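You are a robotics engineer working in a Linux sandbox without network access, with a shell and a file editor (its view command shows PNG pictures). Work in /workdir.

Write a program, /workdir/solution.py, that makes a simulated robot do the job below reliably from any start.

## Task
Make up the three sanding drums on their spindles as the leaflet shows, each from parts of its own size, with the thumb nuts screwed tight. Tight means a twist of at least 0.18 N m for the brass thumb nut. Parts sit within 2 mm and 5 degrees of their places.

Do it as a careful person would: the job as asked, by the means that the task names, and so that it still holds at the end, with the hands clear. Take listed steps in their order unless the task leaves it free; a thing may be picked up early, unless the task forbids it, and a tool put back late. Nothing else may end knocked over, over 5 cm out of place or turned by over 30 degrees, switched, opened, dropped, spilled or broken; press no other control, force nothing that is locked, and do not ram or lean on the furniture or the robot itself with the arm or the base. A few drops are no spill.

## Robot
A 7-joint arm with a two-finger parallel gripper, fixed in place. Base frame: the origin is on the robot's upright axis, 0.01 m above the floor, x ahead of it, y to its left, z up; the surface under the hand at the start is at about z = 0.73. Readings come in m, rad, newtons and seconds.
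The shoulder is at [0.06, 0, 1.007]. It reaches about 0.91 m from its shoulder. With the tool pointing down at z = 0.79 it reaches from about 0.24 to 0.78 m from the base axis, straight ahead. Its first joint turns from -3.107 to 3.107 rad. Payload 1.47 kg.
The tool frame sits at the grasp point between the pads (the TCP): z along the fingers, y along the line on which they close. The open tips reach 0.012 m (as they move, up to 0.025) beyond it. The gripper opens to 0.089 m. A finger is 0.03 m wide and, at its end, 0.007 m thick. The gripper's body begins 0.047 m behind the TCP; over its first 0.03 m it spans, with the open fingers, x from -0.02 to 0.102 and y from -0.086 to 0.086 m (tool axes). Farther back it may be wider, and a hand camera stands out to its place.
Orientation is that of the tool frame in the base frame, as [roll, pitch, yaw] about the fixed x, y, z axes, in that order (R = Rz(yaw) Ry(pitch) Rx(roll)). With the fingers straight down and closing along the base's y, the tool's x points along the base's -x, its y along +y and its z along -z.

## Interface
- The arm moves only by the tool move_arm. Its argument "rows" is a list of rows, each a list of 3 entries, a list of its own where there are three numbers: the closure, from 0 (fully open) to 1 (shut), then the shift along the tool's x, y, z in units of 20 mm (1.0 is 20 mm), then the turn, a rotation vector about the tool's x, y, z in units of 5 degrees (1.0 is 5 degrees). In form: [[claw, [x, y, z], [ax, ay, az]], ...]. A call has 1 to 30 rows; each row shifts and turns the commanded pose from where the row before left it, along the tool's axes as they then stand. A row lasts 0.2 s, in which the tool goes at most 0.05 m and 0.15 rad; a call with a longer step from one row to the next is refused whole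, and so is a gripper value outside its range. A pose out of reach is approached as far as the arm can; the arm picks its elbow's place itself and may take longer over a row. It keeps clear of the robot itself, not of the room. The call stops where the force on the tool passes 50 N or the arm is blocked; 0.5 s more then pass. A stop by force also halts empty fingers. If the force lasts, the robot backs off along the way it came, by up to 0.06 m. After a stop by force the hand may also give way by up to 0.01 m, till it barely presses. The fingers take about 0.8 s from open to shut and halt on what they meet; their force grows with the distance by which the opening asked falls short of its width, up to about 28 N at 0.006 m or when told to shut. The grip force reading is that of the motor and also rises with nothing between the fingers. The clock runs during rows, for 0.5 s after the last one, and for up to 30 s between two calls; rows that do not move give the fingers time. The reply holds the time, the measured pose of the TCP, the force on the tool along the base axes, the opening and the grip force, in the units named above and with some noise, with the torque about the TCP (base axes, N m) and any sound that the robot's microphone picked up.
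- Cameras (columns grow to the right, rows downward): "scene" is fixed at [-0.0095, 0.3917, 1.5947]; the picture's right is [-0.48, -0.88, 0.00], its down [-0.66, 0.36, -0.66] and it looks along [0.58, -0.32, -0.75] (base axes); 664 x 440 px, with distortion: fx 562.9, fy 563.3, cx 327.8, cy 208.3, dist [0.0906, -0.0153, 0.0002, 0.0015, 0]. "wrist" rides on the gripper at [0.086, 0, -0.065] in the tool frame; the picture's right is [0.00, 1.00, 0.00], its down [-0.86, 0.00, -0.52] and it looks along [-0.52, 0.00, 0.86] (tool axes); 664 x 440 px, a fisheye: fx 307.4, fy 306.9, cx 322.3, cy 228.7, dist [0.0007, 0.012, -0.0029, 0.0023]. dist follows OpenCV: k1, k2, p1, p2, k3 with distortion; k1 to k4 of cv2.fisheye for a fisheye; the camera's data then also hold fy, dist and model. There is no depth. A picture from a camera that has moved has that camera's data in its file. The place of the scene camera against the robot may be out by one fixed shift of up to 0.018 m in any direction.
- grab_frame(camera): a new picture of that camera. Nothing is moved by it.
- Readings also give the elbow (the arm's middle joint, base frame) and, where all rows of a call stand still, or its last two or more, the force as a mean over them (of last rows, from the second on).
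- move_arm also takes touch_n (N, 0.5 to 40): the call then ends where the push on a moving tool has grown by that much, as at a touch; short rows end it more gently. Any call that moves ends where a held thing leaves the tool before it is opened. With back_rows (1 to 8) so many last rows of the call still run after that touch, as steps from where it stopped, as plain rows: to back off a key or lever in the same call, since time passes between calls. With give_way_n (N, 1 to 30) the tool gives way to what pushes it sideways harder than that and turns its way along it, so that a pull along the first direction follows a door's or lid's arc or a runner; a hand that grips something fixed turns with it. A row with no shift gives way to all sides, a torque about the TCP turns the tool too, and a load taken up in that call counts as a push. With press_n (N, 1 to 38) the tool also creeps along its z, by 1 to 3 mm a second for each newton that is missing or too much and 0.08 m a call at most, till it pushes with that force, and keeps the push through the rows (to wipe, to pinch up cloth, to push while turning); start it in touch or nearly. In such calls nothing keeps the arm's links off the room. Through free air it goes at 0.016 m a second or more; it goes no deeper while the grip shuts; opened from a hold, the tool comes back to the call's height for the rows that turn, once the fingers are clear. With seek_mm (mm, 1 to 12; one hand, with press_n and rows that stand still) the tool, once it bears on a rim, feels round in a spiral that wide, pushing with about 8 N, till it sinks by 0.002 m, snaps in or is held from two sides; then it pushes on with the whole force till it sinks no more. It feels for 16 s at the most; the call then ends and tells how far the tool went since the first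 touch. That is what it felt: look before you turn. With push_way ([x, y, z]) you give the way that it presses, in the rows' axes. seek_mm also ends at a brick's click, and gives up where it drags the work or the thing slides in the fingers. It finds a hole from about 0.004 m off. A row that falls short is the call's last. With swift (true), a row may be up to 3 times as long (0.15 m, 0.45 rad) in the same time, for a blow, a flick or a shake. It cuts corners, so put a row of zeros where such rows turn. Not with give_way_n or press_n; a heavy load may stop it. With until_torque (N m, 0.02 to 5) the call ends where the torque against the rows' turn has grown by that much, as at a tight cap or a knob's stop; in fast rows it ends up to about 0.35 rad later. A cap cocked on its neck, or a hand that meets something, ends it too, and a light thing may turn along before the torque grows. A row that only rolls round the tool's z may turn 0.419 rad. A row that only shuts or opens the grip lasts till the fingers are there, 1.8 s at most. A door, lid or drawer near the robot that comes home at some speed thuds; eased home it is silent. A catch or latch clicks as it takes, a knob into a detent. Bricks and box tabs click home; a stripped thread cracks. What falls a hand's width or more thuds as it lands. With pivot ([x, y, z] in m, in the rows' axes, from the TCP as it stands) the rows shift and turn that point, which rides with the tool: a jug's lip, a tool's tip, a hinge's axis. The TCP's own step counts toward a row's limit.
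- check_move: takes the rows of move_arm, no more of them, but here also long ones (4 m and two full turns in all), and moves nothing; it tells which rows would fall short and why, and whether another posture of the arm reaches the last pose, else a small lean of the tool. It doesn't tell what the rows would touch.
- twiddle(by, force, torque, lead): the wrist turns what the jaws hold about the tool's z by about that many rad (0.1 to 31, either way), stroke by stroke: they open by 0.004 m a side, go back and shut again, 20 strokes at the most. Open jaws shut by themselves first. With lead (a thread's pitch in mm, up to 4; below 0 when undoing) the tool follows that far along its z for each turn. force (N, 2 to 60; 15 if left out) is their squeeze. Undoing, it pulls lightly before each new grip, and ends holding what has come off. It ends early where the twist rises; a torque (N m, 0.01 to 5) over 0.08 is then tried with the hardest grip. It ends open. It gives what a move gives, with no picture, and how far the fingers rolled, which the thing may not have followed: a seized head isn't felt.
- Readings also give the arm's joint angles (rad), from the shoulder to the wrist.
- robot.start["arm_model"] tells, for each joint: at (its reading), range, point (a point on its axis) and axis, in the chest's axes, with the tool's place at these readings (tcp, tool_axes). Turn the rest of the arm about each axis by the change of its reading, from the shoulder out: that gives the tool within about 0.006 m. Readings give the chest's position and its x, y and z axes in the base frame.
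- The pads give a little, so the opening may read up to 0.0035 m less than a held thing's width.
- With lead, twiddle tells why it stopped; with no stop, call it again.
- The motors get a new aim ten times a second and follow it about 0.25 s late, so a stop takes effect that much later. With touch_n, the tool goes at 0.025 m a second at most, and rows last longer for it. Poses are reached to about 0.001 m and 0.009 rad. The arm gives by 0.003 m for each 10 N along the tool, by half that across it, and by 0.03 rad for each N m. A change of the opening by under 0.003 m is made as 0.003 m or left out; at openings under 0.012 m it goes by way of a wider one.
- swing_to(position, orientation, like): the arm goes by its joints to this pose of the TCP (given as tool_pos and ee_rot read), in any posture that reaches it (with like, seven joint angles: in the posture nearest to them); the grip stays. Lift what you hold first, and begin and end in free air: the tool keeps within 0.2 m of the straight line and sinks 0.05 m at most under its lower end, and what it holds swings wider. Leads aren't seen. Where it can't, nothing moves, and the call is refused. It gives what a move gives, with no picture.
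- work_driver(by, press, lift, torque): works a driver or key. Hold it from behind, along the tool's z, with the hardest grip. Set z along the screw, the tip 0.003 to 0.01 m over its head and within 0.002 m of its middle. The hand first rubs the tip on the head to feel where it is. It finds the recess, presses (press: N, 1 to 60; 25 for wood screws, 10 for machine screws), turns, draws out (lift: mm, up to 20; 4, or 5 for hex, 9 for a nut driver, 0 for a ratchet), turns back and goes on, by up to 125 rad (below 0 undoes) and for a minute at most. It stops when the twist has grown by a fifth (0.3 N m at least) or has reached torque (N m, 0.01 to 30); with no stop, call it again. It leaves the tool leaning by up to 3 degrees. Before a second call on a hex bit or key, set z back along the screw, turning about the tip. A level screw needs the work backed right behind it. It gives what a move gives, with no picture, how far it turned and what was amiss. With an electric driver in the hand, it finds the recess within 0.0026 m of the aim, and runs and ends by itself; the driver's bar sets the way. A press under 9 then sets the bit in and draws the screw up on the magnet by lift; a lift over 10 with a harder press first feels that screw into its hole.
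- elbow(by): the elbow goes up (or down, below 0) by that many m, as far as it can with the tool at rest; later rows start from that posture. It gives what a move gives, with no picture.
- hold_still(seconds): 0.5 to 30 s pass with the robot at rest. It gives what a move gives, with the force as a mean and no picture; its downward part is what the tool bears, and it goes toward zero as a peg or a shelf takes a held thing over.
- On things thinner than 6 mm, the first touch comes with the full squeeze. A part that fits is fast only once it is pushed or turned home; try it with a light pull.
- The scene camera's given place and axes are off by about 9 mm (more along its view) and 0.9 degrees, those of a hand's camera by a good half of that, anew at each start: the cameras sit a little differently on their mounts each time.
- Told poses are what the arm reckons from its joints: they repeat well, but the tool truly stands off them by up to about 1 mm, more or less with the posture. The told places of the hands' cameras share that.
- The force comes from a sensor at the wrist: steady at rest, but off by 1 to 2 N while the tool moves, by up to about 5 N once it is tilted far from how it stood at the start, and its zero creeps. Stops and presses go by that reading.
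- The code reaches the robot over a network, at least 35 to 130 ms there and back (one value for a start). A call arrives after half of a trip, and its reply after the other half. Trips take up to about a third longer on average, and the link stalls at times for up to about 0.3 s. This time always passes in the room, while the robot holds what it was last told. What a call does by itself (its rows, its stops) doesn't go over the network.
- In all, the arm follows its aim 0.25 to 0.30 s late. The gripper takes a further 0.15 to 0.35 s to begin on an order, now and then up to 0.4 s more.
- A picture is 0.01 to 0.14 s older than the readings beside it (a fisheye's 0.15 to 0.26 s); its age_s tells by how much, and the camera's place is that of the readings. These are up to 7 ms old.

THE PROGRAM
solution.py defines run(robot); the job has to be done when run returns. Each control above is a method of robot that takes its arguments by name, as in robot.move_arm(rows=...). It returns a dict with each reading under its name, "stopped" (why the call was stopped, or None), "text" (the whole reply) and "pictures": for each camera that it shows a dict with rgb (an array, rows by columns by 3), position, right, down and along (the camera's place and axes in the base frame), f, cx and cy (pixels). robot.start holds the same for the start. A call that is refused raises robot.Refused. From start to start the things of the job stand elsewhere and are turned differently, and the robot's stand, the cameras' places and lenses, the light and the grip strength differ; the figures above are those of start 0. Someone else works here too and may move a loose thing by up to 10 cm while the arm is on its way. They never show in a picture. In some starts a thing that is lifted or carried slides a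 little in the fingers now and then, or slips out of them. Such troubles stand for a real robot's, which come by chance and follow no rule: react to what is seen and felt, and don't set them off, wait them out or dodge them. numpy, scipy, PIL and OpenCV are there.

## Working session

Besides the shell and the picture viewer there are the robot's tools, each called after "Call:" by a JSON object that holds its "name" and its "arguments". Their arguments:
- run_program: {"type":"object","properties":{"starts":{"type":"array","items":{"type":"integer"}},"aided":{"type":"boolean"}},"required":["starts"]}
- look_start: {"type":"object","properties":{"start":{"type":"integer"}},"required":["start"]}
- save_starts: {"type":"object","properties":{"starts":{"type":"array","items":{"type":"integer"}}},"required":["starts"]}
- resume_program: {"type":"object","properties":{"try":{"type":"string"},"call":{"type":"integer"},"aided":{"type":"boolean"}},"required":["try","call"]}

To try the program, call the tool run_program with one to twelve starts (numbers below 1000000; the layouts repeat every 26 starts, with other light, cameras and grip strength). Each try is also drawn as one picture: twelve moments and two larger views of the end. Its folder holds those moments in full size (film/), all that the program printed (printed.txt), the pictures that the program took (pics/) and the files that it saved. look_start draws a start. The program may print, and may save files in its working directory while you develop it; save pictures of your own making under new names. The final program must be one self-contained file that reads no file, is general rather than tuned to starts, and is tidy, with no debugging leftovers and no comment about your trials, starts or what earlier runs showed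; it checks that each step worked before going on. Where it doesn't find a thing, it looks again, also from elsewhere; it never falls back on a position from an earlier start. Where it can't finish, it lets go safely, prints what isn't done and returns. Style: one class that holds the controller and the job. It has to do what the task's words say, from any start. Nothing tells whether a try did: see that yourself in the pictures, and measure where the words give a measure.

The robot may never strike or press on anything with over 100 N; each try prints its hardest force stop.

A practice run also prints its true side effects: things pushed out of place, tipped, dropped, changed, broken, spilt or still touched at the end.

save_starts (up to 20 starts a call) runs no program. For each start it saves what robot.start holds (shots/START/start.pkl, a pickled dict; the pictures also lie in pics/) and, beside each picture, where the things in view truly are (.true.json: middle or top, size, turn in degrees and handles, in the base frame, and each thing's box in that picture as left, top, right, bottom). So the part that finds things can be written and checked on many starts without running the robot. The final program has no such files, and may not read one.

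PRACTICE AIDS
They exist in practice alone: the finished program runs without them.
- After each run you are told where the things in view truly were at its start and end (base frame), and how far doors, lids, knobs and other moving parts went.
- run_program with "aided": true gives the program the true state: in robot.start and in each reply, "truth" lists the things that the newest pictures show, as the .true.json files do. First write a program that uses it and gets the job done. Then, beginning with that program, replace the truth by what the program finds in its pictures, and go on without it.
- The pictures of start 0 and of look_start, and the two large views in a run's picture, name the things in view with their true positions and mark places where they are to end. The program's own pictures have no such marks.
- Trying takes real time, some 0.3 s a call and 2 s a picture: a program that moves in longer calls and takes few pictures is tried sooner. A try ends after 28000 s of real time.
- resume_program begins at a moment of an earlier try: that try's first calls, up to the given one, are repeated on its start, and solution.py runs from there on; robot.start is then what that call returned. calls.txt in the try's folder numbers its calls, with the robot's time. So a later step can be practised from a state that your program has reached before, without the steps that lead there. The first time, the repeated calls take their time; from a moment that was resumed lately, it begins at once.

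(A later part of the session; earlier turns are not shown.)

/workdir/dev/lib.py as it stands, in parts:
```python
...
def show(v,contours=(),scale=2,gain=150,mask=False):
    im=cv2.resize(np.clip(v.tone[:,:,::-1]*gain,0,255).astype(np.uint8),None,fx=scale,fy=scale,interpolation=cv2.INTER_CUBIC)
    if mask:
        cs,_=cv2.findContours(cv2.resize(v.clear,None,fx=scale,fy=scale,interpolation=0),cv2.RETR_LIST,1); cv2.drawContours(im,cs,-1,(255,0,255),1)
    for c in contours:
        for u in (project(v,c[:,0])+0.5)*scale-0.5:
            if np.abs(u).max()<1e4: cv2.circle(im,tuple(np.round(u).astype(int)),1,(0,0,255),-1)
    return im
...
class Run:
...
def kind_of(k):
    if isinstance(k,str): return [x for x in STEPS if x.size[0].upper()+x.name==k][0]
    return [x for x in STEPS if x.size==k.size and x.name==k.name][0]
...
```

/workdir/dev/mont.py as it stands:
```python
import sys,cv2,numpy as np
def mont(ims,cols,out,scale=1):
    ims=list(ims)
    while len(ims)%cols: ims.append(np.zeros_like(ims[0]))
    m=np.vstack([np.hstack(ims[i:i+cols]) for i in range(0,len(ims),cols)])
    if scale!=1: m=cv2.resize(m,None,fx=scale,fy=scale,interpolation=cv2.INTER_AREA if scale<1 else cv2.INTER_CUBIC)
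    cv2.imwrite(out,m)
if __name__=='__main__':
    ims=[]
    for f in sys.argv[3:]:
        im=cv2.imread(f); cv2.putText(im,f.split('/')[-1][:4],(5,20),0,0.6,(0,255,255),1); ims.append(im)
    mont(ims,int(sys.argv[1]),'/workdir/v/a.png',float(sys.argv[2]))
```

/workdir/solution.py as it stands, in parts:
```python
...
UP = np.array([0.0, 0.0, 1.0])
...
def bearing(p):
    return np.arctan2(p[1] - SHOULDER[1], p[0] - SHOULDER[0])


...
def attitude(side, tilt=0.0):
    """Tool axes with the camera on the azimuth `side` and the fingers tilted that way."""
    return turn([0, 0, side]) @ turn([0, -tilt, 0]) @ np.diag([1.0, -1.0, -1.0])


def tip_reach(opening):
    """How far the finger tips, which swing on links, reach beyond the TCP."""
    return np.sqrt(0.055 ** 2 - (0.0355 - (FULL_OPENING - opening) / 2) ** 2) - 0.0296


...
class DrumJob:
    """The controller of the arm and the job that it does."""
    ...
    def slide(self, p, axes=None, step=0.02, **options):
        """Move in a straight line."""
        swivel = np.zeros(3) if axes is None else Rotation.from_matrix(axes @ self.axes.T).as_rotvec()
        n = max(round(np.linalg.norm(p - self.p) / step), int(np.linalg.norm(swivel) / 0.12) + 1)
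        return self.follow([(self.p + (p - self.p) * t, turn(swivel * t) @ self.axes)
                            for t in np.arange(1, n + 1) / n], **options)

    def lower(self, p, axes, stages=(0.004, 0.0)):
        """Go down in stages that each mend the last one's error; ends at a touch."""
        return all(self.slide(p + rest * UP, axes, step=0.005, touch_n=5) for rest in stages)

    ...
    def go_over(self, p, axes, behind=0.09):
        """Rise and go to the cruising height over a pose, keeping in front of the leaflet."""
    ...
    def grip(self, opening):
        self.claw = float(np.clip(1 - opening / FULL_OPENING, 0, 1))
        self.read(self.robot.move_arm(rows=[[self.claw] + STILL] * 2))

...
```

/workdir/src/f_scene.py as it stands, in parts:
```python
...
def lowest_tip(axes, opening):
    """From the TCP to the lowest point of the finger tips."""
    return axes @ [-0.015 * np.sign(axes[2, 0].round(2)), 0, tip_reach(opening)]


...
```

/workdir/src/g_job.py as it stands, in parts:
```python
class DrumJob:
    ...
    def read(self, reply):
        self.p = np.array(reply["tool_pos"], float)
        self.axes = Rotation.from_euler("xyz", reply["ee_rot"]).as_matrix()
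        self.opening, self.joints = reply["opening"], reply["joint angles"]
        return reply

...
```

Call:
{"name": "run_program", "arguments": {"starts": [20,12,24,4], "aided": true}}

```text
start 20: the program ran to its end; ended at 1788 s after 1146 calls; force stops 0; side effects: none; picture: runs/016_start20/film.png
truly, at the start (base frame, m): small flange middle [0.725, -0.171, 0.75], turned 36.0 degrees; small rubber drum middle [0.813, -0.403, 0.769], turned -111.0 degrees; small sanding sleeve middle [0.415, -0.642, 0.768], turned 39.0 degrees; small washer middle [0.502, -0.526, 0.761], turned -144.0 degrees; medium flange middle [0.654, -0.147, 0.75], turned -74.0 degrees; medium rubber drum middle [0.569, -0.28, 0.769], turned -2.0 degrees; medium sanding sleeve middle [0.284, -0.339, 0.768], turned 126.0 degrees; medium washer middle [0.463, -0.556, 0.761], turned -146.0 degrees; large flange middle [0.651, -0.424, 0.75], turned 169.0 degrees; large rubber drum middle [0.688, -0.234, 0.769], turned -52.0 degrees; large sanding sleeve middle [0.26, -0.762, 0.768], turned 58.0 degrees; large washer middle [0.559, -0.485, 0.761], turned -144.0 degrees; brass thumb nut middle [0.157, -0.443, 0.753], turned 26.0 degrees; brass thumb nut middle [0.474, -0.612, 0.753], turned 10.0 degrees; brass thumb nut middle [0.335, -0.65, 0.753], turned 176.0 degrees
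truly, at the end (base frame, m): small flange middle [0.524, -0.386, 0.772], turned -9.0 degrees; small rubber drum middle [0.525, -0.386, 0.8], turned -90.0 degrees; small sanding sleeve middle [0.526, -0.386, 0.799], turned 91.0 degrees; small washer middle [0.524, -0.386, 0.824], turned 170.0 degrees; medium flange middle [0.452, -0.439, 0.772], turned -52.0 degrees; medium rubber drum middle [0.452, -0.439, 0.8], turned -22.0 degrees; medium sanding sleeve middle [0.452, -0.44, 0.799], turned 174.0 degrees; medium washer middle [0.451, -0.439, 0.824], turned -170.0 degrees; large flange middle [0.375, -0.495, 0.772], turned -107.0 degrees; large rubber drum middle [0.375, -0.495, 0.8], turned -58.0 degrees; large sanding sleeve middle [0.375, -0.495, 0.799], turned 123.0 degrees; large washer middle [0.612, -0.372, 0.747], turned 72.0 degrees; brass thumb nut middle [0.157, -0.443, 0.753], turned 26.0 degrees; brass thumb nut middle [0.474, -0.612, 0.753], turned 10.0 degrees; brass thumb nut middle [0.335, -0.65, 0.753], turned 176.0 degrees
                                                                                                                                                                                                                                                                                                                                                                                                                                                                                                                                                                                                                                                                                                                                                                                                                                                                                                                                                                                                                                                                                                                                                                                                                                                                                                                                                                                       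                                                                                                                                       
ch Lwasher True call 911 v 190 + 4 moved 0 at [-70. 142. -20.] tilt 0 score 1.98 err (0.9, 0) cpu 1
pick failed Lwasher 942
search Lwasher True call 942 v 197 + 4 moved 1 at [-70. 143. -20.] tilt 0 score 1.98 err (0.9, 0) cpu 1
pick failed Lwasher 972
search Lwasher True call 972 v 204 + 4 moved 3 at [-69. 146. -20.] tilt 0 score 1.98 err (0.3, 0) cpu 1
pick failed Lwasher 1001
search Lwasher True call 1001 v 211 + 4 moved 1 at [-69. 146. -20.] tilt 0 score 1.98 err (0.5, 0) cpu 1
pick failed Lwasher 1030
search Lwasher True call 1030 v 218 + 4 moved 1 at [-69. 147. -20.] tilt 0 score 1.98 err (0.7, 0) cpu 1
off target 1063 [-38.3 -69.9  -1.2] 116.7 [-0.721, 1.124, -0.052, 0.471, 0.236, 1.719, 0.836]
pick failed Lwasher 1085
search Lwasher True call 1085 v 228 + 4 moved 1 at [-175.   45.  -20.] tilt 0 score 1.98 err (0.4, 0) cpu 1
pick failed Lwasher 1114
search Lwasher True call 1114 v 235 + 4 moved 2 at [-175.   47.  -20.] tilt 0 score 1.98 err (0.6, 0) cpu 1
pick failed Lwasher 1143
fitted 11 twiddles 0 cpu 74

start 12: the program ran to its end; ended at 1696 s after 684 calls; force stops 0; side effects: none; picture: runs/016_start12/film.png
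truly, at the start (base frame, m): small flange middle [0.378, -0.045, 0.75], turned -124.0 degrees; small rubber drum middle [0.72, 0.082, 0.769], turned 43.0 degrees; small sanding sleeve middle [0.511, -0.536, 0.768], turned 147.0 degrees; small washer middle [0.661, -0.232, 0.761], turned -98.0 degrees; medium flange middle [0.416, -0.119, 0.75], turned 139.0 degrees; medium rubber drum middle [0.612, 0.018, 0.769], turned 165.0 degrees; medium sanding sleeve middle [0.481, -0.217, 0.768], turned -16.0 degrees; medium washer middle [0.652, -0.277, 0.761], turned -101.0 degrees; large flange middle [0.482, 0.187, 0.75], turned 171.0 degrees; large rubber drum middle [0.849, 0.018, 0.769], turned 26.0 degrees; large sanding sleeve middle [0.393, -0.506, 0.768], turned 22.0 degrees; large washer middle [0.677, -0.144, 0.761], turned -101.0 degrees; brass thumb nut middle [0.501, -0.411, 0.753], turned 136.0 degrees; brass thumb nut middle [0.613, -0.635, 0.753], turned -25.0 degrees; brass thumb nut middle [0.612, -0.359, 0.753], turned 86.0 degrees
truly, at the end (base frame, m): small flange middle [0.585, -0.095, 0.772], turned -80.0 degrees; small rubber drum middle [0.585, -0.096, 0.8], turned 71.0 degrees; small sanding sleeve middle [0.585, -0.096, 0.799], turned -129.0 degrees; medium flange middle [0.567, -0.184, 0.772], turned -150.0 degrees; medium rubber drum middle [0.568, -0.184, 0.8], turned -142.0 degrees; medium sanding sleeve middle [0.568, -0.183, 0.799], turned 22.0 degrees; medium washer middle [0.568, -0.184, 0.824], turned -121.0 degrees; large flange middle [0.55, -0.277, 0.772], turned -179.0 degrees; large rubber drum middle [0.55, -0.277, 0.8], turned 102.0 degrees; large sanding sleeve middle [0.549, -0.277, 0.799], turned 109.0 degrees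; large washer middle [0.55, -0.278, 0.824], turned 27.0 degrees; brass thumb nut middle [0.585, -0.096, 0.833], turned -161.0 degrees; brass thumb nut middle [0.55, -0.277, 0.833], turned 39.0 degrees; brass thumb nut middle [0.568, -0.184, 0.833], turned 148.0 degrees
                                                                                                                                                                                                                                                                                                                                                                                                                                                                                                                                                                                                                                                                                                                                                                                                                                                                                                                                                                                                                                                                                                                                                                                                                                                                                                                                                                                                                                                                                                                                                                                                                                                                                                                                                                                                                                                                                                                                                                                                                                                                  
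search Ssleeve True call 56 v 18 + 4 moved 1 at [351.  12.  -1.] tilt 0 score 1.29 err (1.7, 0) cpu 1
weak Msleeve 1.23
weak Lsleeve 1.12
slipped Ssleeve [ 0.8 -0.2 -1.9] 0 v 58
slide seen Ssleeve [ 0.7  0.  -2.5] 0 deg v 58
unconfirmed pick Lsleeve v 66 e 0.00 c -0.12 79
pick failed Lsleeve 347
search Lsleeve True call 347 v 67 + 4 moved 79 at [ 266. -122.   -1.] tilt 0 score 1.40 err (1.2, 0) cpu 1
slipped Lsleeve [ 1.8  0.1 -1.8] 0 v 74
389 10: it sank and bears again, or is 
fitted 15 twiddles 12 cpu 26

start 24: the program ran to its end; ended at 1815 s after 729 calls; force stops 0; side effects: none; picture: runs/016_start24/film.png
truly, at the start (base frame, m): small flange middle [0.533, -0.195, 0.751], turned 110.0 degrees; small rubber drum middle [0.568, -0.361, 0.77], turned -177.0 degrees; small sanding sleeve middle [0.152, -0.616, 0.769], turned -101.0 degrees; small washer middle [0.452, -0.597, 0.762], turned -143.0 degrees; medium flange middle [0.498, -0.333, 0.751], turned -58.0 degrees; medium rubber drum middle [0.496, -0.24, 0.77], turned 44.0 degrees; medium sanding sleeve middle [0.234, -0.718, 0.769], turned -173.0 degrees; medium washer middle [0.391, -0.643, 0.762], turned -144.0 degrees; large flange middle [0.711, -0.44, 0.751], turned -107.0 degrees; large rubber drum middle [0.381, -0.293, 0.77], turned -15.0 degrees; large sanding sleeve middle [0.152, -0.856, 0.769], turned 62.0 degrees; large washer middle [0.508, -0.554, 0.762], turned -143.0 degrees; brass thumb nut middle [0.263, -0.466, 0.754], turned 171.0 degrees; brass thumb nut middle [0.063, -0.675, 0.754], turned 68.0 degrees; brass thumb nut middle [0.211, -0.515, 0.754], turned 180.0 degrees
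truly, at the end (base frame, m): small flange middle [0.471, -0.457, 0.773], turned 64.0 degrees; small rubber drum middle [0.471, -0.457, 0.801], turned -151.0 degrees; small sanding sleeve middle [0.471, -0.457, 0.8], turned -28.0 degrees; small washer middle [0.471, -0.456, 0.825], turned -50.0 degrees; medium flange middle [0.4, -0.511, 0.773], turned -1.0 degrees; medium rubber drum middle [0.4, -0.511, 0.801], turned 64.0 degrees; medium sanding sleeve middle [0.4, -0.512, 0.8], turned -105.0 degrees; medium washer middle [0.4, -0.512, 0.825], turned -153.0 degrees; large flange middle [0.325, -0.569, 0.773], turned -44.0 degrees; large rubber drum middle [0.324, -0.569, 0.801], turned 20.0 degrees; large sanding sleeve middle [0.324, -0.57, 0.8], turned 138.0 degrees; large washer middle [0.324, -0.569, 0.825], turned -30.0 degrees; brass thumb nut middle [0.399, -0.511, 0.834], turned -110.0 degrees; brass thumb nut middle [0.324, -0.569, 0.834], turned 136.0 degrees; brass thumb nut middle [0.471, -0.456, 0.834], turned -128.0 degrees
991, 0.648, -0.194, 1.457, 0.134, 1.054, -0.648]
   twiddle 721 0.27 0.785 2 the twist at the wrist rose to the torque asked for [-0.911, 0.654, -0.298, 1.464, 0.208, 1.051, -0.136]
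  confirm check_place Lnut view 116 call 728 True edges 0.74 colour 0.89 shift [ 0.1 -0. ] err [ 0.   0.4 -0.1]
                                                                                                                                                                                                                                                                                                                                                                                                                                                                                                                                                                                                                                                                                                                                                                                                                                                                                                                                                                                                                                                                                                                                                                                                                                                                                                                                                                                                                                                                                                                                                                                                                                                                                                                                                                                                                                                                                                                                                                                                                                                                                
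unconfirmed pick Lflange v 29 e 0.33 c 0.97 1
pick failed Lflange 126
search Lflange True call 126 v 30 + 4 moved 0 at [-296.  133.  -18.] tilt 0 score 1.73 err (0.8, 0) cpu 1
fitted 15 twiddles 13 cpu 26

start 4: the program ran to its end; ended at 2474 s after 745 calls; force stops 0; side effects: none; picture: runs/016_start4/film.png
truly, at the start (base frame, m): small flange middle [0.496, 0.066, 0.749], turned 10.0 degrees; small rubber drum middle [0.588, 0.413, 0.767], turned 71.0 degrees; small sanding sleeve middle [0.366, -0.043, 0.767], turned 74.0 degrees; small washer middle [0.713, 0.05, 0.76], turned -89.0 degrees; medium flange middle [0.675, 0.278, 0.749], turned -54.0 degrees; medium rubber drum middle [0.799, 0.401, 0.767], turned 58.0 degrees; medium sanding sleeve middle [0.487, -0.24, 0.767], turned 20.0 degrees; medium washer middle [0.716, -0.013, 0.76], turned -86.0 degrees; large flange middle [0.5, -0.011, 0.749], turned 119.0 degrees; large rubber drum middle [0.448, 0.133, 0.767], turned -36.0 degrees; large sanding sleeve middle [0.609, -0.311, 0.767], turned 66.0 degrees; large washer middle [0.709, 0.131, 0.76], turned -86.0 degrees; brass thumb nut middle [0.652, -0.183, 0.752], turned -143.0 degrees; brass thumb nut middle [0.817, -0.193, 0.752], turned 60.0 degrees; brass thumb nut middle [0.681, -0.082, 0.752], turned 97.0 degrees
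truly, at the end (base frame, m): small flange middle [0.61, 0.148, 0.771], turned 108.0 degrees; small rubber drum middle [0.611, 0.148, 0.798], turned 75.0 degrees; small sanding sleeve middle [0.61, 0.148, 0.798], turned 126.0 degrees; small washer middle [0.61, 0.148, 0.822], turned -142.0 degrees; medium flange middle [0.612, 0.058, 0.771], turned -55.0 degrees; medium rubber drum middle [0.613, 0.058, 0.798], turned 96.0 degrees; medium sanding sleeve middle [0.613, 0.057, 0.798], turned 96.0 degrees; medium washer middle [0.612, 0.057, 0.822], turned -120.0 degrees; large flange middle [0.615, -0.038, 0.771], turned -44.0 degrees; large rubber drum middle [0.614, -0.038, 0.798], turned -146.0 degrees; large sanding sleeve middle [0.615, -0.038, 0.798], turned 143.0 degrees; large washer middle [0.615, -0.038, 0.822], turned 17.0 degrees; brass thumb nut middle [0.612, 0.058, 0.831], turned -120.0 degrees; brass thumb nut middle [0.615, -0.037, 0.831], turned 69.0 degrees; brass thumb nut middle [0.61, 0.148, 0.831], turned 138.0 degrees
.456, -0.508, 1.827, 0.278, 0.934, 0.937]
   twiddle 737 0.22 0.349 2 the twist at the wrist rose to the torque asked for [0.131, 0.414, -0.22, 1.838, 0.108, 0.899, -0.499]
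  confirm check_place Lnut view 106 call 744 True edges 0.72 colour 0.89 shift [0.3 0.2] err [ 0.1 -0.3  1.1]
                                                                                                                                                                                                                                                                                                                                                                                                                                                                                                                                                                                                                                                                                                                                                                                                                                                                                                                                                                                                                                                                                                                                                                                                                                                                                                                                                                                                                                                                                                                                                                                                                                                                                                                                                                                                                                                                                                                                                                                                                                                                                
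weak Msleeve 1.18
weak Lsleeve 1.13
search Ldrum True call 124 v 29 + 4 moved 52 at [ -70. -113.    1.] tilt 0 score 1.66 err (0.7, 0) cpu 1
slide seen Sdrum [-2.   0.   0.6] -0 deg v 41
fitted 15 twiddles 27 cpu 27
```

```bash
cd /workdir && grep -n "Lwasher" runs/016_start20/printed.txt | head -3; awk '/plan Lwasher/{f=1} f' runs/016_start20/printed.txt | cut -c1-220 | head -70; grep '!!' runs/016_start20/printed.txt | head -12
```

```text
13:Lwasher [ 0.5581 -0.4846  0.761 ] 0.98 1.94
143: plan Lwasher [ 0.5581 -0.4846  0.761 ] [0. 0. 1.] r 0.695 side 90 tilt 0 lean 0 gap 13.9 width 46 margin 8 square True stretch 0.619 cpu 0.1
144:  confirm fetch Lwasher view 110 call 581 True edges 1.00 colour 0.98 shift [0.1 0.1] err [-0.9  0.5  0. ]
 plan Lwasher [ 0.5581 -0.4846  0.761 ] [0. 0. 1.] r 0.695 side 90 tilt 0 lean 0 gap 13.9 width 46 margin 8 square True stretch 0.619 cpu 0.1
  confirm fetch Lwasher view 110 call 581 True edges 1.00 colour 0.98 shift [0.1 0.1] err [-0.9  0.5  0. ]
  confirm pick Lwasher view 111 call 584 True edges 0.73 colour 0.83 shift [ 0.4 -0.3] err [-0.5  0.2  0. ]
   stop 588 move_arm stopped in row 2: the held thing left the tool; the commanded pose is now the measured one [0.5589, -0.4841, 0.7826] [-0.5, 0.3, -0.1] 0.0372
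  pick Lwasher False call 591 [-0.775, 1.023, 0.005, 1.016, 0.003, 1.098, -1.571] 0.0583
!! pick failed Lwasher 591
!! search Lwasher True call 591 v 113 + 4 moved 27 at [-62. 128. -14.] tilt 17 score 1.42 err (1.0, 19) cpu 1
 plan Lwasher [ 0.5724 -0.5085  0.7534] [ 0.1883 -0.2187  0.9575] r 0.722 side -4 tilt 25 lean 17 gap 2.0 width 46 margin 8 square False stretch 0.543 cpu 0.1
!! tight Lwasher 2.0
  confirm fetch Lwasher view 117 call 610 True edges 0.73 colour 0.57 shift [-0.   0.6] err [-0.6  1.1 -0.6]
  confirm pick Lwasher view 118 call 613 True edges 0.62 colour 0.49 shift [-0.  -0.2] err [-0.6  0.8 -0.6]
  pick Lwasher False call 620 [-0.635, 0.841, -0.161, 1.564, 0.201, 0.309, -0.03] 0.058
!! pick failed Lwasher 620
!! search Lwasher True call 620 v 120 + 4 moved 7 at [-64. 134. -18.] tilt 5 score 1.76 err (0.3, 6) cpu 1
 plan Lwasher [ 0.5778 -0.5132  0.7492] [ 0.0596 -0.0691  0.9958] r 0.729 side -4 tilt 15 lean 5 gap 9.4 width 46 margin 8 square False stretch 0.593 cpu 0.0
  confirm fetch Lwasher view 124 call 639 True edges 1.00 colour 1.00 shift [ 0.2 -0. ] err [ 0.  -0.2  0.2]
  confirm pick Lwasher view 125 call 642 True edges 0.71 colour 0.22 shift [-0.4  0.3] err [-0.4  0.2  0.2]
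  pick Lwasher False call 649 [-0.642, 0.969, -0.202, 1.234, 0.22, 0.691, -0.026] 0.058
!! pick failed Lwasher 649
!! search Lwasher True call 649 v 127 + 4 moved 3 at [-64. 137. -19.] tilt 5 score 1.76 err (0.4, 5) cpu 1
 plan Lwasher [ 0.5797 -0.5151  0.7487] [ 0.0557 -0.0708  0.9959] r 0.732 side -7 tilt 43 lean 5 gap -19.5 width 46 margin 8 square False stretch 0.512 cpu 0.1
!! tight Lwasher -19.5
 plan Lwasher [ 0.5797 -0.5151  0.7487] [ 0.0557 -0.0708  0.9959] r 0.732 side -7 tilt 43 lean 5 gap -19.5 width 46 margin 8 square False stretch 0.512 cpu 0.1
!! tight Lwasher -19.5
 plan Lwasher [ 0.5797 -0.5151  0.7487] [ 0.0557 -0.0708  0.9959] r 0.732 side -7 tilt 43 lean 5 gap -19.5 width 46 margin 8 square False stretch 0.512 cpu 0.1
!! tight Lwasher -19.5
 plan Lwasher [ 0.5797 -0.5151  0.7487] [ 0.0557 -0.0708  0.9959] r 0.732 side -7 tilt 43 lean 5 gap -19.5 width 46 margin 8 square False stretch 0.512 cpu 0.1
!! tight Lwasher -19.5
  confirm fetch Lwasher view 131 call 668 True edges 1.00 colour 1.00 shift [0.6 0.6] err [ 0.3  0.5 -0.3]
  confirm pick Lwasher view 132 call 671 True edges 1.00 colour 1.00 shift [-0.6  0.1] err [-0.2  0.6 -0.3]
  pick Lwasher False call 678 [-0.585, 0.885, -0.188, 1.723, 0.169, -0.192, 0.082] 0.058
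!! pick failed Lwasher 678
!! search Lwasher True call 678 v 134 + 4 moved 5 at [-65. 141. -20.] tilt 0 score 1.98 err (0.2, 0) cpu 1
 plan Lwasher [ 0.5828 -0.518   0.747 ] [ 0. -0.  1.] r 0.736 side 20 tilt 15 lean 0 gap 6.9 width 46 margin 8 square False stretch 0.608 cpu 0.1
  confirm fetch Lwasher view 138 call 697 True edges 1.00 colour 0.99 shift [-0.1 -0.1] err [-0.3 -0.1  0. ]
  confirm pick Lwasher view 139 call 700 True edges 0.95 colour 0.95 shift [ 0.1 -0.1] err [-0.1 -0.2  0. ]
  pick Lwasher False call 707 [-0.714, 1.033, -0.14, 1.114, 0.3, 0.768, -0.529] 0.0583
!! pick failed Lwasher 707
!! search Lwasher True call 707 v 141 + 4 moved 0 at [-65. 142. -20.] tilt 0 score 1.98 err (1.2, 0) cpu 1
 plan Lwasher [ 0.5831 -0.5182  0.747 ] [ 0. -0.  1.] r 0.736 side -10 tilt 15 lean 0 gap 5.5 width 46 margin 8 square False stretch 0.606 cpu 0.1
  confirm fetch Lwasher view 145 call 726 True edges 1.00 colour 0.99 shift [ 0.1 -0.4] err [-0.8  0.4  0. ]
  confirm pick Lwasher view 146 call 729 True edges 0.68 colour 0.51 shift [-0.1  0.4] err [-0.9  0.7  0. ]
  pick Lwasher False call 736 [-0.607, 1.044, -0.269, 1.122, 0.239, 0.749, 0.093] 0.058
!! pick failed Lwasher 736
!! search Lwasher True call 736 v 148 + 4 moved 8 at [-74. 140. -20.] tilt 0 score 1.97 err (1.2, 0) cpu 1
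 plan Lwasher [ 0.589  -0.5123  0.747 ] [ 0. -0.  1.] r 0.736 side 20 tilt 15 lean 0 gap 9.4 width 46 margin 8 square False stretch 0.609 cpu 0.1
  confirm fetch Lwasher view 152 call 755 True edges 1.00 colour 0.99 shift [-0.  -0.1] err [-1.   0.5  0. ]
  confirm pick Lwasher view 153 call 758 True edges 0.98 colour 0.96 shift [ 0.1 -0.2] err [-0.9  0.3  0. ]
   stop 762 move_arm stopped in row 2: the held thing left the tool; the commanded pose is now the measured one [0.5947, -0.5156, 0.775] [-0.4, -0.4, 3.7] 0.0379
  pick Lwasher False call 765 [-0.693, 1.04, -0.164, 1.093, 0.326, 0.792, -0.543] 0.058
!! pick failed Lwasher 765
!! search Lwasher True call 765 v 155 + 4 moved 2 at [-75. 140. -20.] tilt 0 score 1.97 err (1.0, 0) cpu 1
 plan Lwasher [ 0.59   -0.5111  0.747 ] [ 0. -0.  1.] r 0.736 side -10 tilt 15 lean 0 gap 7.3 width 46 margin 8 square False stretch 0.606 cpu 0.1
  confirm fetch Lwasher view 159 call 784 True edges 1.00 colour 0.99 shift [ 0.1 -0.1] err [-0.9 -0.2  0. ]
  confirm pick Lwasher view 160 call 787 True edges 0.68 colour 0.48 shift [-0.1  0.1] err [-0.9 -0.1  0. ]
  pick Lwasher False call 794 [-0.585, 1.04, -0.281, 1.133, 0.264, 0.742, 0.068] 0.058
!! pick failed Lwasher 794
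!! search Lwasher True call 794 v 162 + 4 moved 1 at [-75. 141. -20.] tilt 0 score 1.97 err (0.5, 0) cpu 1
 plan Lwasher [ 0.5906 -0.5117  0.747 ] [ 0. -0.  1.] r 0.737 side -40 tilt 15 lean 0 gap 3.1 width 46 margin 8 square False stretch 0.619 cpu 0.0
  confirm fetch Lwasher view 166 call 813 True edges 1.00 colour 1.00 shift [ 0.2 -0.5] err [-0.2 -0.2  0. ]
  confirm pick Lwasher view 167 call 816 True edges 0.80 colour 0.57 shift [-0.1  0.6] err [-0.3  0.4  0. ]
  pick Lwasher False call 823 [-0.525, 1.119, -0.384, 1.0, 0.204, 0.876, 0.682] 0.058
!! pick failed Lwasher 823
!! search Lwasher True call 823 v 169 + 4 moved 5 at [-70. 140. -20.] tilt 0 score 1.97 err (0.1, 0) cpu 1
 plan Lwasher [ 0.5859 -0.514   0.747 ] [ 0. -0.  1.] r 0.735 side -10 tilt 15 lean 0 gap 7.3 width 46 margin 8 square False stretch 0.605 cpu 0.1
  confirm fetch Lwasher view 173 call 842 True edges 1.00 colour 0.99 shift [0.2 0.1] err [0.1 0.1 0. ]
  confirm pick Lwasher view 174 call 845 True edges 0.74 colour 0.52 shift [ 0.1 -0.3] err [ 0.2 -0.2  0. ]
  pick Lwasher False call 852 [-0.583, 1.049, -0.298, 1.121, 0.276, 0.756, 0.066] 0.058
!! pick failed Lwasher 852
!! search Lwasher True call 852 v 176 + 4 moved 1 at [-70. 140. -20.] tilt 0 score 1.97 err (0.3, 0) cpu 1
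!! 270 heard: thud
!! not threaded Ldrum 270
!! unconfirmed check_place Ldrum v 52 e 0.19 c 0.00 292
!! unconfirmed check_place Ldrum v 53 e 0.13 c 0.00 293
!! search Ldrum True call 277 v 54 + 17 moved 291 at [-159. -152.    3.] tilt 90 score 1.43 err (0.4, 90) cpu 31
!! pick failed Lwasher 591
!! search Lwasher True call 591 v 113 + 4 moved 27 at [-62. 128. -14.] tilt 17 score 1.42 err (1.0, 19) cpu 1
!! tight Lwasher 2.0
!! pick failed Lwasher 620
!! search Lwasher True call 620 v 120 + 4 moved 7 at [-64. 134. -18.] tilt 5 score 1.76 err (0.3, 6) cpu 1
!! pick failed Lwasher 649
!! search Lwasher True call 649 v 127 + 4 moved 3 at [-64. 137. -19.] tilt 5 score 1.76 err (0.4, 5) cpu 1
```

```bash
cd /workdir && grep twiddle runs/016_start4/printed.txt | cut -c1-140; grep -B3 -A6 'slide seen' runs/016_start4/printed.txt | head -14| cut -c1-200; grep -A12 'slipped' runs/016_start12/printed.txt | head -34| cut -c1-200
```

```text
   twiddle 492 0.27 19.007 7 None [0.663, 0.499, -0.464, 1.763, 0.264, 0.942, 2.583]
   twiddle 498 0.27 19.007 7 None [0.651, 0.504, -0.461, 1.754, 0.286, 0.956, 2.264]
   twiddle 504 0.27 9.355 7 the twist at the wrist rose to the torque asked for [0.094, 0.456, 0.192, 1.772, -0.105, 0.923, -0.81]
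   twiddle 510 0.27 6.004 3 None [0.504, 0.469, -0.281, 1.759, 0.157, 0.942, 1.688]
   twiddle 516 0.255 6.004 4 None [0.171, 0.449, 0.101, 1.777, -0.052, 0.918, -1.079]
   twiddle 522 0.24000000000000002 6.004 4 None [0.597, 0.482, -0.384, 1.765, 0.209, 0.939, 1.724]
   twiddle 528 0.22500000000000003 0.489 2 the twist at the wrist rose to the torque asked for [0.265, 0.447, -0.005, 1.772, 0.003, 0.925, -
   twiddle 568 0.27 19.007 7 None [0.51, 0.445, -0.461, 1.843, 0.264, 0.902, 2.414]
   twiddle 574 0.27 19.007 7 None [0.593, 0.478, -0.557, 1.822, 0.304, 0.934, 2.276]
   twiddle 580 0.27 16.773 7 None [0.773, 0.541, -0.78, 1.822, 0.471, 0.967, 3.054]
   twiddle 586 0.27 6.004 4 None [0.29, 0.415, -0.209, 1.833, 0.108, 0.909, 1.054]
   twiddle 592 0.255 6.004 4 None [0.237, 0.4, -0.143, 1.85, 0.058, 0.887, 0.857]
   twiddle 598 0.24000000000000002 6.004 6 None [0.229, 0.403, -0.141, 1.848, 0.077, 0.89, 0.831]
   twiddle 604 0.22500000000000003 6.004 6 None [0.41, 0.426, -0.346, 1.836, 0.182, 0.909, 1.817]
   twiddle 610 0.22 6.004 4 None [0.445, 0.438, -0.384, 1.826, 0.201, 0.922, 1.833]
   twiddle 616 0.22 6.004 8 None [0.14, 0.403, -0.042, 1.838, 0.028, 0.901, -0.965]
   twiddle 622 0.22 6.004 6 None [0.637, 0.48, -0.607, 1.827, 0.335, 0.939, 1.789]
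   twiddle 628 0.22 0.017 2 the twist at the wrist rose to the torque asked for [0.22, 0.407, -0.127, 1.836, 0.063, 0.902, -0.672]
   twiddle 634 0.22 0.297 2 the twist at the wrist rose to the torque asked for [0.204, 0.403, -0.113, 1.841, 0.059, 0.899, -0.672]
   twiddle 695 0.27 19.007 7 None [0.379, 0.454, -0.51, 1.843, 0.295, 0.908, 2.22]
   twiddle 701 0.27 19.007 7 None [0.445, 0.48, -0.59, 1.827, 0.342, 0.935, 2.267]
   twiddle 707 0.27 16.581 7 None [0.463, 0.471, -0.6, 1.841, 0.328, 0.923, 3.018]
   twiddle 713 0.27 5.986 3 None [0.124, 0.414, -0.213, 1.833, 0.103, 0.908, 0.948]
   twiddle 719 0.255 6.004 6 None [0.115, 0.414, -0.204, 1.834, 0.105, 0.906, 0.969]
   twiddle 725 0.24000000000000002 6.004 3 None [0.239, 0.424, -0.342, 1.841, 0.176, 0.902, 1.808]
   twiddle 731 0.22500000000000003 4.904 7 the twist at the wrist rose to the torque asked for [0.38, 0.456, -0.508, 1.827, 0.278, 0.934, 0.
   twiddle 737 0.22 0.349 2 the twist at the wrist rose to the torque asked for [0.131, 0.414, -0.22, 1.838, 0.108, 0.899, -0.499]
fitted 15 twiddles 27 cpu 27
  confirm pick Sdrum view 39 call 177 True edges 0.81 colour 0.88 shift [ 0.3 -0.1] err [0.7 0.3 0.6]
  pick Sdrum True call 185 [0.681, 0.789, -0.031, 1.073, 0.024, 1.276, -0.014] 0.0242
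  in hand: true-believed [-0.7 -0.9 -0.1] 0 view 41
!! slide seen Sdrum [-2.   0.   0.6] -0 deg v 41
   stop 193 move_arm touch [0.6125, 0.149, 0.8837] [-0.3, -0.8, -0.2] 0.025
  thread_on Sdrum True call 195 [-0.4 -0.2 -1.1] 14.3
  confirm check_place Sdrum view 42 call 201 True edges 0.67 colour 0.70 shift [0.5 0.5] err [ 0.1 -0.   0.6]
 plan Mdrum [0.7995 0.4009 0.7676] [-0. -0.  1.] r 0.841 side -20 tilt 35 lean 0 gap 6.7 width 38 margin 8 square False stretch 0.637 cpu 0.1
  confirm fetch Mdrum view 43 call 205 True edges 0.82 colour 0.81 shift [-0.  -0.2] err [ 0.4 -0.3  0.6]
  confirm pick Mdrum view 44 call 208 True edges 0.84 colour 0.43 shift [-0.1  0.2] err [ 0.4 -0.1  0.6]
--
weak Msleeve 1.18
weak Lsleeve 1.13
search Ldrum True call 124 v 29 + 4 moved 52 at [ -70. -113.    1.] tilt 0 score 1.66 err (0.7, 0) cpu 1
!! slipped Ssleeve [ 0.8 -0.2 -1.9] 0 v 58
!! slide seen Ssleeve [ 0.7  0.  -2.5] 0 deg v 58
   stop 298 move_arm touch [0.5843, -0.0964, 0.8189] [0.3, 0.2, 0.5] 0.0285
  thread_on Ssleeve True call 298 [-0.1 -0.   0.2] 12.9
  confirm check_place Ssleeve view 59 call 305 True edges 0.60 colour 0.96 shift [0.3 0.3] err [0.2 0.3 0.3]
 plan Msleeve [ 0.4803 -0.2171  0.7683] [0. 0. 1.] r 0.473 side 20 tilt 0 lean 0 gap 4.4 width 42 margin 8 square True stretch 0.398 cpu 0.1
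  confirm fetch Msleeve view 60 call 310 True edges 0.74 colour 0.59 shift [0.4 0. ] err [-0.2 -0.1  0.3]
  confirm pick Msleeve view 61 call 313 True edges 0.81 colour 0.65 shift [-0.6 -0.1] err [-0.9 -0.2  0.3]
  pick Msleeve True call 321 [0.236, 0.112, -0.73, 2.121, 0.093, 0.946, -0.421] 0.0403
  in hand: true-believed [ 1.   0.4 -0. ] 0 view 63
   stop 329 move_arm touch [0.5677, -0.1849, 0.8638] [0.5, 0.2, 0.1] 0.04
   stop 330 move_arm touch [0.5681, -0.1846, 0.8629] [0.2, 0.2, 0.2] 0.04
   stop 331 move_arm touch [0.5676, -0.184, 0.8542] [0.2, 0.1, -0.3] 0.0403
--
!! slipped Lsleeve [ 1.8  0.1 -1.8] 0 v 74
   stop 386 move_arm touch [0.5504, -0.277, 0.8615] [0.2, 0.2, -0.1] 0.0528
   stop 387 move_arm touch [0.5502, -0.2777, 0.8596] [0.6, 0.3, -0.3] 0.0547
   stop 388 move_arm touch [0.5498, -0.2778, 0.832] [-0.4, 0.1, -0.7] 0.0547
   stop 389 move_arm stopped in row 10: it sank and bears again, or is held from two sides; the commanded pose is now the measured one [0.5487, -0.2776, 0.8156] [0.5, 0.4, 1.0] 0.0547
  thread_on Lsleeve True call 390 [-0.5 -0.4 -2.4] 14.4
  confirm check_place Lsleeve view 75 call 396 True edges 0.59 colour 0.66 shift [0.2 0.4] err [ 0.4 -0.1  0.3]
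 plan Swasher [ 0.6605 -0.2328  0.7613] [-0.  0.  1.] r 0.644 side -80 tilt 0 lean 0 gap 10.0 width 21 margin 8 square True stretch 0.569 cpu 0.2
  confirm fetch Swasher view 76 call 401 True edges 1.00 colour 0.95 shift [ 0.2 -0.2] err [-0.3 -1.   0.3]
  confirm pick Swasher view 77 call 404 True edges 1.00 colour 0.89 shift [0.  0.6] err [-0.2 -0.4  0.3]
  pick Swasher True call 412 [0.093, 0.785, -0.731, 1.26, 0.513, 1.285, 1.136] 0.0208
  in hand: true-believed [ 1.   0.6 -0.5] 0 view 79
  thread_on Swasher True call 421 [-0.4  0.3  2.7] 27.7
--
slipped Ssleeve [ 0.8 -0.2 -1.9] 0 v 58
slide seen Ssleeve [ 0.7  0.  -2.5] 0 deg v 58
unconfirmed pick Lsleeve v 66 e 0.00 c -0.12 79
pick failed Lsleeve 347
search Lsleeve True call 347 v 67 + 4 moved 79 at [ 266. -122.   -1.] tilt 0 score 1.40 err (1.2, 0) cpu 1
slipped Lsleeve [ 1.8  0.1 -1.8] 0 v 74
```

```bash
cd /workdir && sed -n '583,592p;699,708p' runs/016_start20/calls.txt | cut -c1-260; cat > /tmp/t.py <<'E'
exec(open('dev/lib.py').read())
R=Run('016_start20'); k=kind_of('Lwasher')
ims=[]
for i in (111,112,139,140):
    v=R[i]; print(i,v.tag,v.tool_p,v.opening,R.job.table,[ (t['centre'],t['tilt']) for t in v.truth if t['name']=='large washer'])
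    ims.append(show(v,[],2,170)[250:750,330:1000])
cv2.imwrite('/tmp/a.png',np.vstack([np.hstack(ims[:2]),np.hstack(ims[2:])]))
for i,d in enumerate(R.log):
    if i>110 and d['tag']=='pick' and not d['asks']: print(i,d['opening'],np.degrees(np.arccos(-d['tool_axes'][2,2])).round(),((d['tool_p']+lowest_tip(d['tool_axes'],0.046))[2]-R.job.table).round(4))
E
python3 /tmp/t.py; tail -5 runs/016_start4/calls.txt | cut -c1-200; cat dev/exp2.py
```

```text
583 967.3 s hold_still
584 967.3 s grab_frame
585 968.8 s move_arm
586 969.9 s move_arm
587 971.1 s move_arm
588 972.9 s move_arm
589 973.9 s hold_still
590 974.0 s grab_frame
591 975.6 s move_arm
592 977.0 s move_arm
699 1128.5 s hold_still
700 1128.5 s grab_frame
701 1129.8 s move_arm
702 1131.0 s move_arm
703 1132.2 s move_arm
704 1134.4 s move_arm
705 1135.4 s hold_still
706 1135.5 s grab_frame
707 1136.9 s move_arm
708 1138.3 s move_arm
111 pick [ 0.5578 -0.4852  0.7973] 0.0619 0.7455311338970344 [([0.559, -0.485, 0.761], 0)]
112 pick [ 0.5589 -0.4843  0.7825] 0.0372 0.7455311338970344 [([0.573, -0.509, 0.754], 19)]
139 pick [ 0.5877 -0.5201  0.7859] 0.0619 0.7455311338970344 [([0.583, -0.518, 0.747], 0)]
140 pick [ 0.589  -0.5204  0.7749] 0.0384 0.7455311338970344 [([0.584, -0.519, 0.747], 0)]
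112 0.0372 1.0 0.0133
119 0.0379 25.0 0.0038
126 0.0389 15.0 0.005
133 0.0379 43.0 0.0026
140 0.0384 15.0 0.0027
147 0.0379 15.0 0.0028
154 0.0379 15.0 0.0026
161 0.0379 15.0 0.0029
168 0.0379 15.0 0.003
175 0.0379 15.0 0.003
182 0.0379 15.0 0.0031
189 0.0379 15.0 0.0028
196 0.0379 15.0 0.0028
203 0.0379 35.0 0.003
210 0.0379 15.0 0.0027
217 0.0379 15.0 0.0033
224 0.0444 15.0 0.0005
227 0.0379 0.0 0.003
234 0.0379 1.0 0.0031
241 0.0379 0.0 0.0031
741 2468.0 s move_arm
742 2469.2 s move_arm
743 2470.3 s hold_still
744 2470.3 s grab_frame
745 2473.8 s move_arm

np.set_printoptions(precision=4,suppress=True,linewidth=200)
def run(robot):
    j=DrumJob(robot)
    def nut():
        t=robot.grab_frame(camera='wrist')['truth']
        return [{k:v for k,v in x.items() if k not in('box','name','size')} for x in t if 'nut' in x['name'] and x['centre'][2]>0.8]
    print(nut())
    for rep in range(2):
        for tq in (0.07,0.12,0.18,0.22,0.26,0.3,0.34) if rep==0 else (0.26,0.26,0.26):
            r=robot.twiddle(by=6,force=15,torque=tq,lead=1.25); print(tq,r['fingers rolled'],r['strokes'],r['stopped'],nut())
        r=robot.twiddle(by=-2,force=30,torque=1,lead=-1.25); print('undo',r['fingers rolled'],r['strokes'],r['stopped'],nut())
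```

View /tmp/a.png

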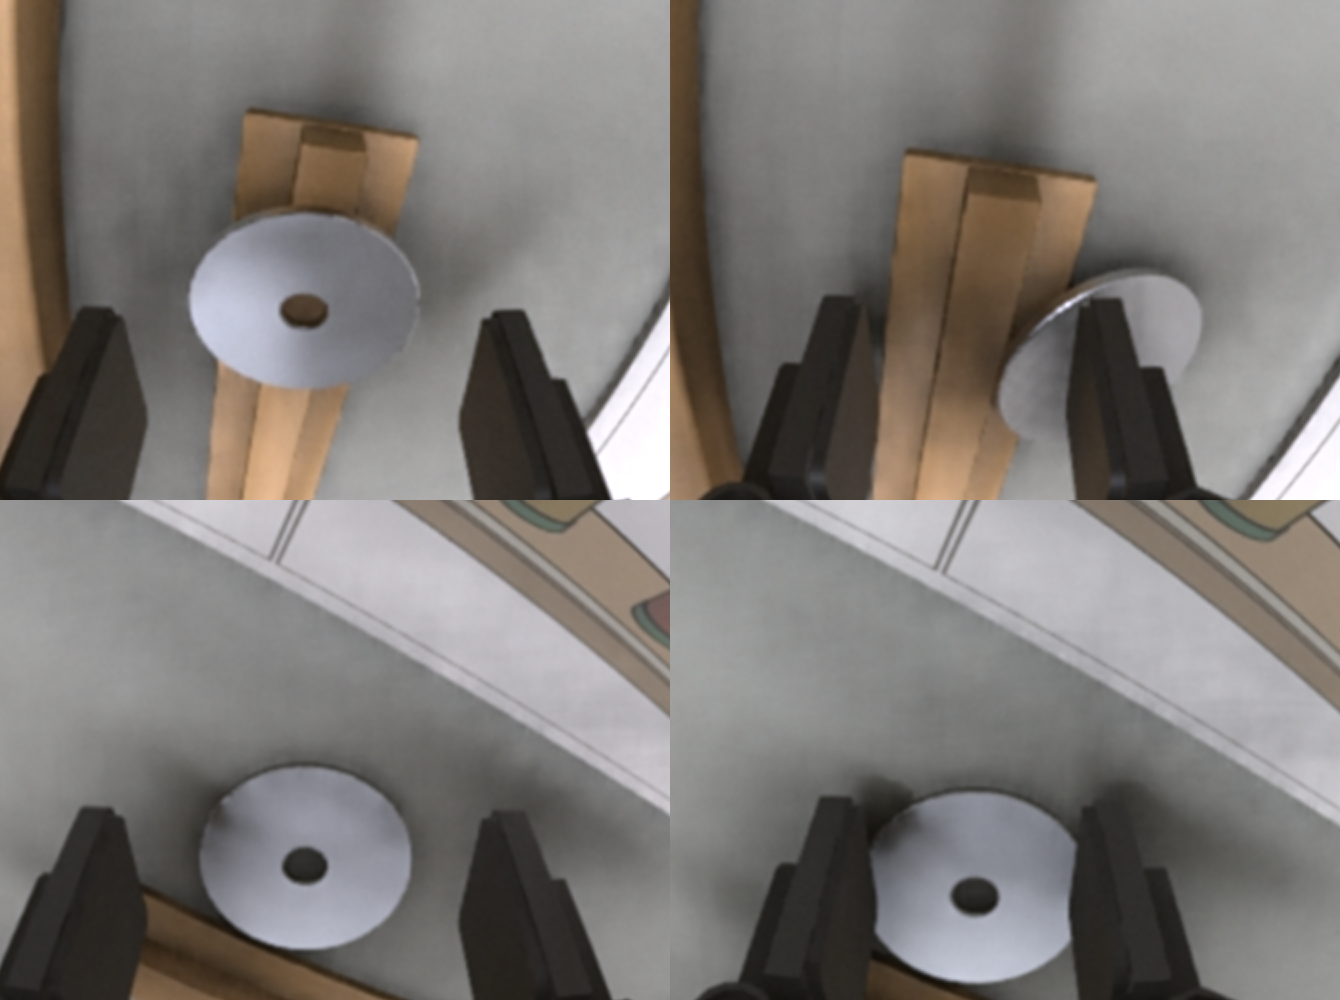

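```bash
cd /workdir && cat > dev/exp4.py <<'E'

np.set_printoptions(precision=4,suppress=True,linewidth=200)
def run(robot):
    j=DrumJob(robot); j.table=0.74553; j.cruise=j.table+0.16; j.board=np.array([0.45,-0.44,0.7675,0]); w=0.046
    def washer():
        t=robot.grab_frame(camera='wrist')['truth']
        return [(np.array(x['centre']),x['tilt']) for x in t if x['name']=='large washer'][0]
    c=np.array([0.612,-0.372,0.747])
    j.go_over(c,attitude(bearing(c)-0.3))
    for tilt,aside,pre,sq in ((0,0,None,0.004),(0,0,0,0.008),(0,0,0,0.004),(0,0,0.0022,0.008),(8,0.011,0,0.005),(8,0.011,0.0022,0.005),(15,0.012,0,0.005),(15,0.012,0.0022,0.005),(25,0.013,0.0022,0.005)):
        j.grip(w+0.008); c,_=washer(); A=attitude(bearing(c)-0.3,np.radians(tilt))
        p=c-A@[-aside,0,tip_reach(w)]; p[2]=j.table-lowest_tip(A,j.opening)[2]
        j.slide(p+0.02*UP,A); j.lower(p,A,(0.009,0.0045))
        if pre is None: j.lower(p+0.0013*UP,A,(0,))
        else:
            j.slide(p-0.0045*UP,A,step=0.0022,touch_n=3); z1=j.p[2]
            if pre: j.slide(j.p-pre*UP,A)
        r=j.read(robot.hold_still(seconds=0.5)); z2=j.p[2]-p[2]; f2=r['force'][2]
        j.grip(w-sq); r=j.read(robot.hold_still(seconds=0.5)); o=j.opening; z3=j.p[2]-p[2]
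        j.slide(j.p+0.03*UP,step=0.006); 
        for s in (1,-1): j.slide(j.p+[0.02*s,0,0])
        c1,t1=washer()
        print(tilt,pre,sq,'down %.1f f %.1f | shut %.1f f %.1f open %.1f grip %.0f | lifted open %.1f'%(z2*1000,f2,z3*1000,r['force'][2],o*1000,r['gripper_force'],j.opening*1000),np.round((c1-j.p)@j.axes*1000,1),t1)
        j.slide(p+0.003*UP,A,step=0.004,touch_n=3); j.grip(w+0.012); j.slide(j.p+0.03*UP)
E
cat src/*.py dev/exp4.py > solution.py
```

```text
(no output)
```

Call:
{"name": "resume_program", "arguments": {"try": "016_start20", "call": 1145, "aided": true}}

```text
start 20: the program ran to its end; ended at 1957 s after 140 calls; force stops 0; side effects: none; picture: runs/017_start20/film.png
truly, at the start (base frame, m): small flange middle [0.725, -0.171, 0.75], turned 36.0 degrees; small rubber drum middle [0.813, -0.403, 0.769], turned -111.0 degrees; small sanding sleeve middle [0.415, -0.642, 0.768], turned 39.0 degrees; small washer middle [0.502, -0.526, 0.761], turned -144.0 degrees; medium flange middle [0.654, -0.147, 0.75], turned -74.0 degrees; medium rubber drum middle [0.569, -0.28, 0.769], turned -2.0 degrees; medium sanding sleeve middle [0.284, -0.339, 0.768], turned 126.0 degrees; medium washer middle [0.463, -0.556, 0.761], turned -146.0 degrees; large flange middle [0.651, -0.424, 0.75], turned 169.0 degrees; large rubber drum middle [0.688, -0.234, 0.769], turned -52.0 degrees; large sanding sleeve middle [0.26, -0.762, 0.768], turned 58.0 degrees; large washer middle [0.559, -0.485, 0.761], turned -144.0 degrees; brass thumb nut middle [0.157, -0.443, 0.753], turned 26.0 degrees; brass thumb nut middle [0.474, -0.612, 0.753], turned 10.0 degrees; brass thumb nut middle [0.335, -0.65, 0.753], turned 176.0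 degrees
truly, at the end (base frame, m): small flange middle [0.524, -0.386, 0.772], turned -9.0 degrees; small rubber drum middle [0.525, -0.386, 0.8], turned -90.0 degrees; small sanding sleeve middle [0.526, -0.386, 0.799], turned 91.0 degrees; small washer middle [0.524, -0.386, 0.824], turned 170.0 degrees; medium flange middle [0.452, -0.439, 0.772], turned -52.0 degrees; medium rubber drum middle [0.452, -0.439, 0.8], turned -22.0 degrees; medium sanding sleeve middle [0.452, -0.44, 0.799], turned 174.0 degrees; medium washer middle [0.451, -0.439, 0.824], turned -170.0 degrees; large flange middle [0.375, -0.495, 0.772], turned -107.0 degrees; large rubber drum middle [0.375, -0.495, 0.8], turned -58.0 degrees; large sanding sleeve middle [0.375, -0.495, 0.799], turned 123.0 degrees; large washer middle [0.612, -0.372, 0.747], turned 72.0 degrees; brass thumb nut middle [0.157, -0.443, 0.753], turned 26.0 degrees; brass thumb nut middle [0.474, -0.612, 0.753], turned 10.0 degrees; brass thumb nut middle [0.335, -0.65, 0.753], turned 176.0 degrees; knurled brass cap middle [0.828, -0.209, 0.752], turned -144.0 degrees
0 None 0.004 down 21.7 f 0.4 | shut 21.7 f -0.1 open 42.0 grip 0 | lifted open 42.0 [-0.2  0.5 71.7] 0
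0 0 0.008 down 21.2 f 0.9 | shut 20.8 f -0.1 open 37.9 grip 0 | lifted open 37.9 [-0.2  0.3 71.4] 0
0 0 0.004 down 21.4 f 0.8 | shut 21.1 f 0.1 open 42.0 grip 0 | lifted open 42.0 [ 0.1 -0.1 72.2] 0
0 0.0022 0.008 down 21.4 f 3.9 | shut 18.7 f 0.2 open 38.4 grip 0 | lifted open 38.4 [ 0.6  0.6 69.7] 0
8 0 0.005 down 21.3 f 0.8 | shut 21.3 f 0.5 open 40.4 grip 0 | lifted open 40.4 [-18.4  -0.   71.5] 0
8 0.0022 0.005 down 21.6 f 3.7 | shut 18.7 f 0.8 open 40.8 grip 0 | lifted open 40.8 [-18.4   0.9  69.6] 0
15 0 0.005 down 21.6 f 1.4 | shut 21.7 f 0.9 open 40.8 grip 0 | lifted open 40.8 [-23.7  -0.5  71.9] 0
15 0.0022 0.005 down 21.3 f 3.8 | shut 19.6 f 0.9 open 41.3 grip 0 | lifted open 41.3 [-24.5  -0.5  69. ] 0
25 0.0022 0.005 down 21.4 f 4.9 | shut 19.5 f 1.8 open 41.3 grip 0 | lifted open 41.3 [-32.3   0.5  66. ] 0
```

```bash
cd /workdir && python3 - <<'E'
s=open('dev/exp4.py').read()
s=s.replace("j.go_over(c,attitude(bearing(c)-0.3))","j.go_over(c,attitude(0.63))")
s=s.replace("in ((0,0,None,0.004),","in ((0,0,0.0022,0.004),(0,0,None,0.004),")
s=s.replace("A=attitude(bearing(c)-0.3,np.radians(tilt))","A=attitude(0.63,np.radians(tilt))")
s=s.replace("        j.slide(p+0.003*UP,A,step","        if c[1]<-0.3 and j.opening>0.043: p[:2]=[0.60,-0.15]; j.slide(p+0.03*UP)\n        j.slide(p+0.003*UP,A,step")
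open('dev/exp4.py','w').write(s)
E
cat src/*.py dev/exp4.py > solution.py
```

```text
(no output)
```

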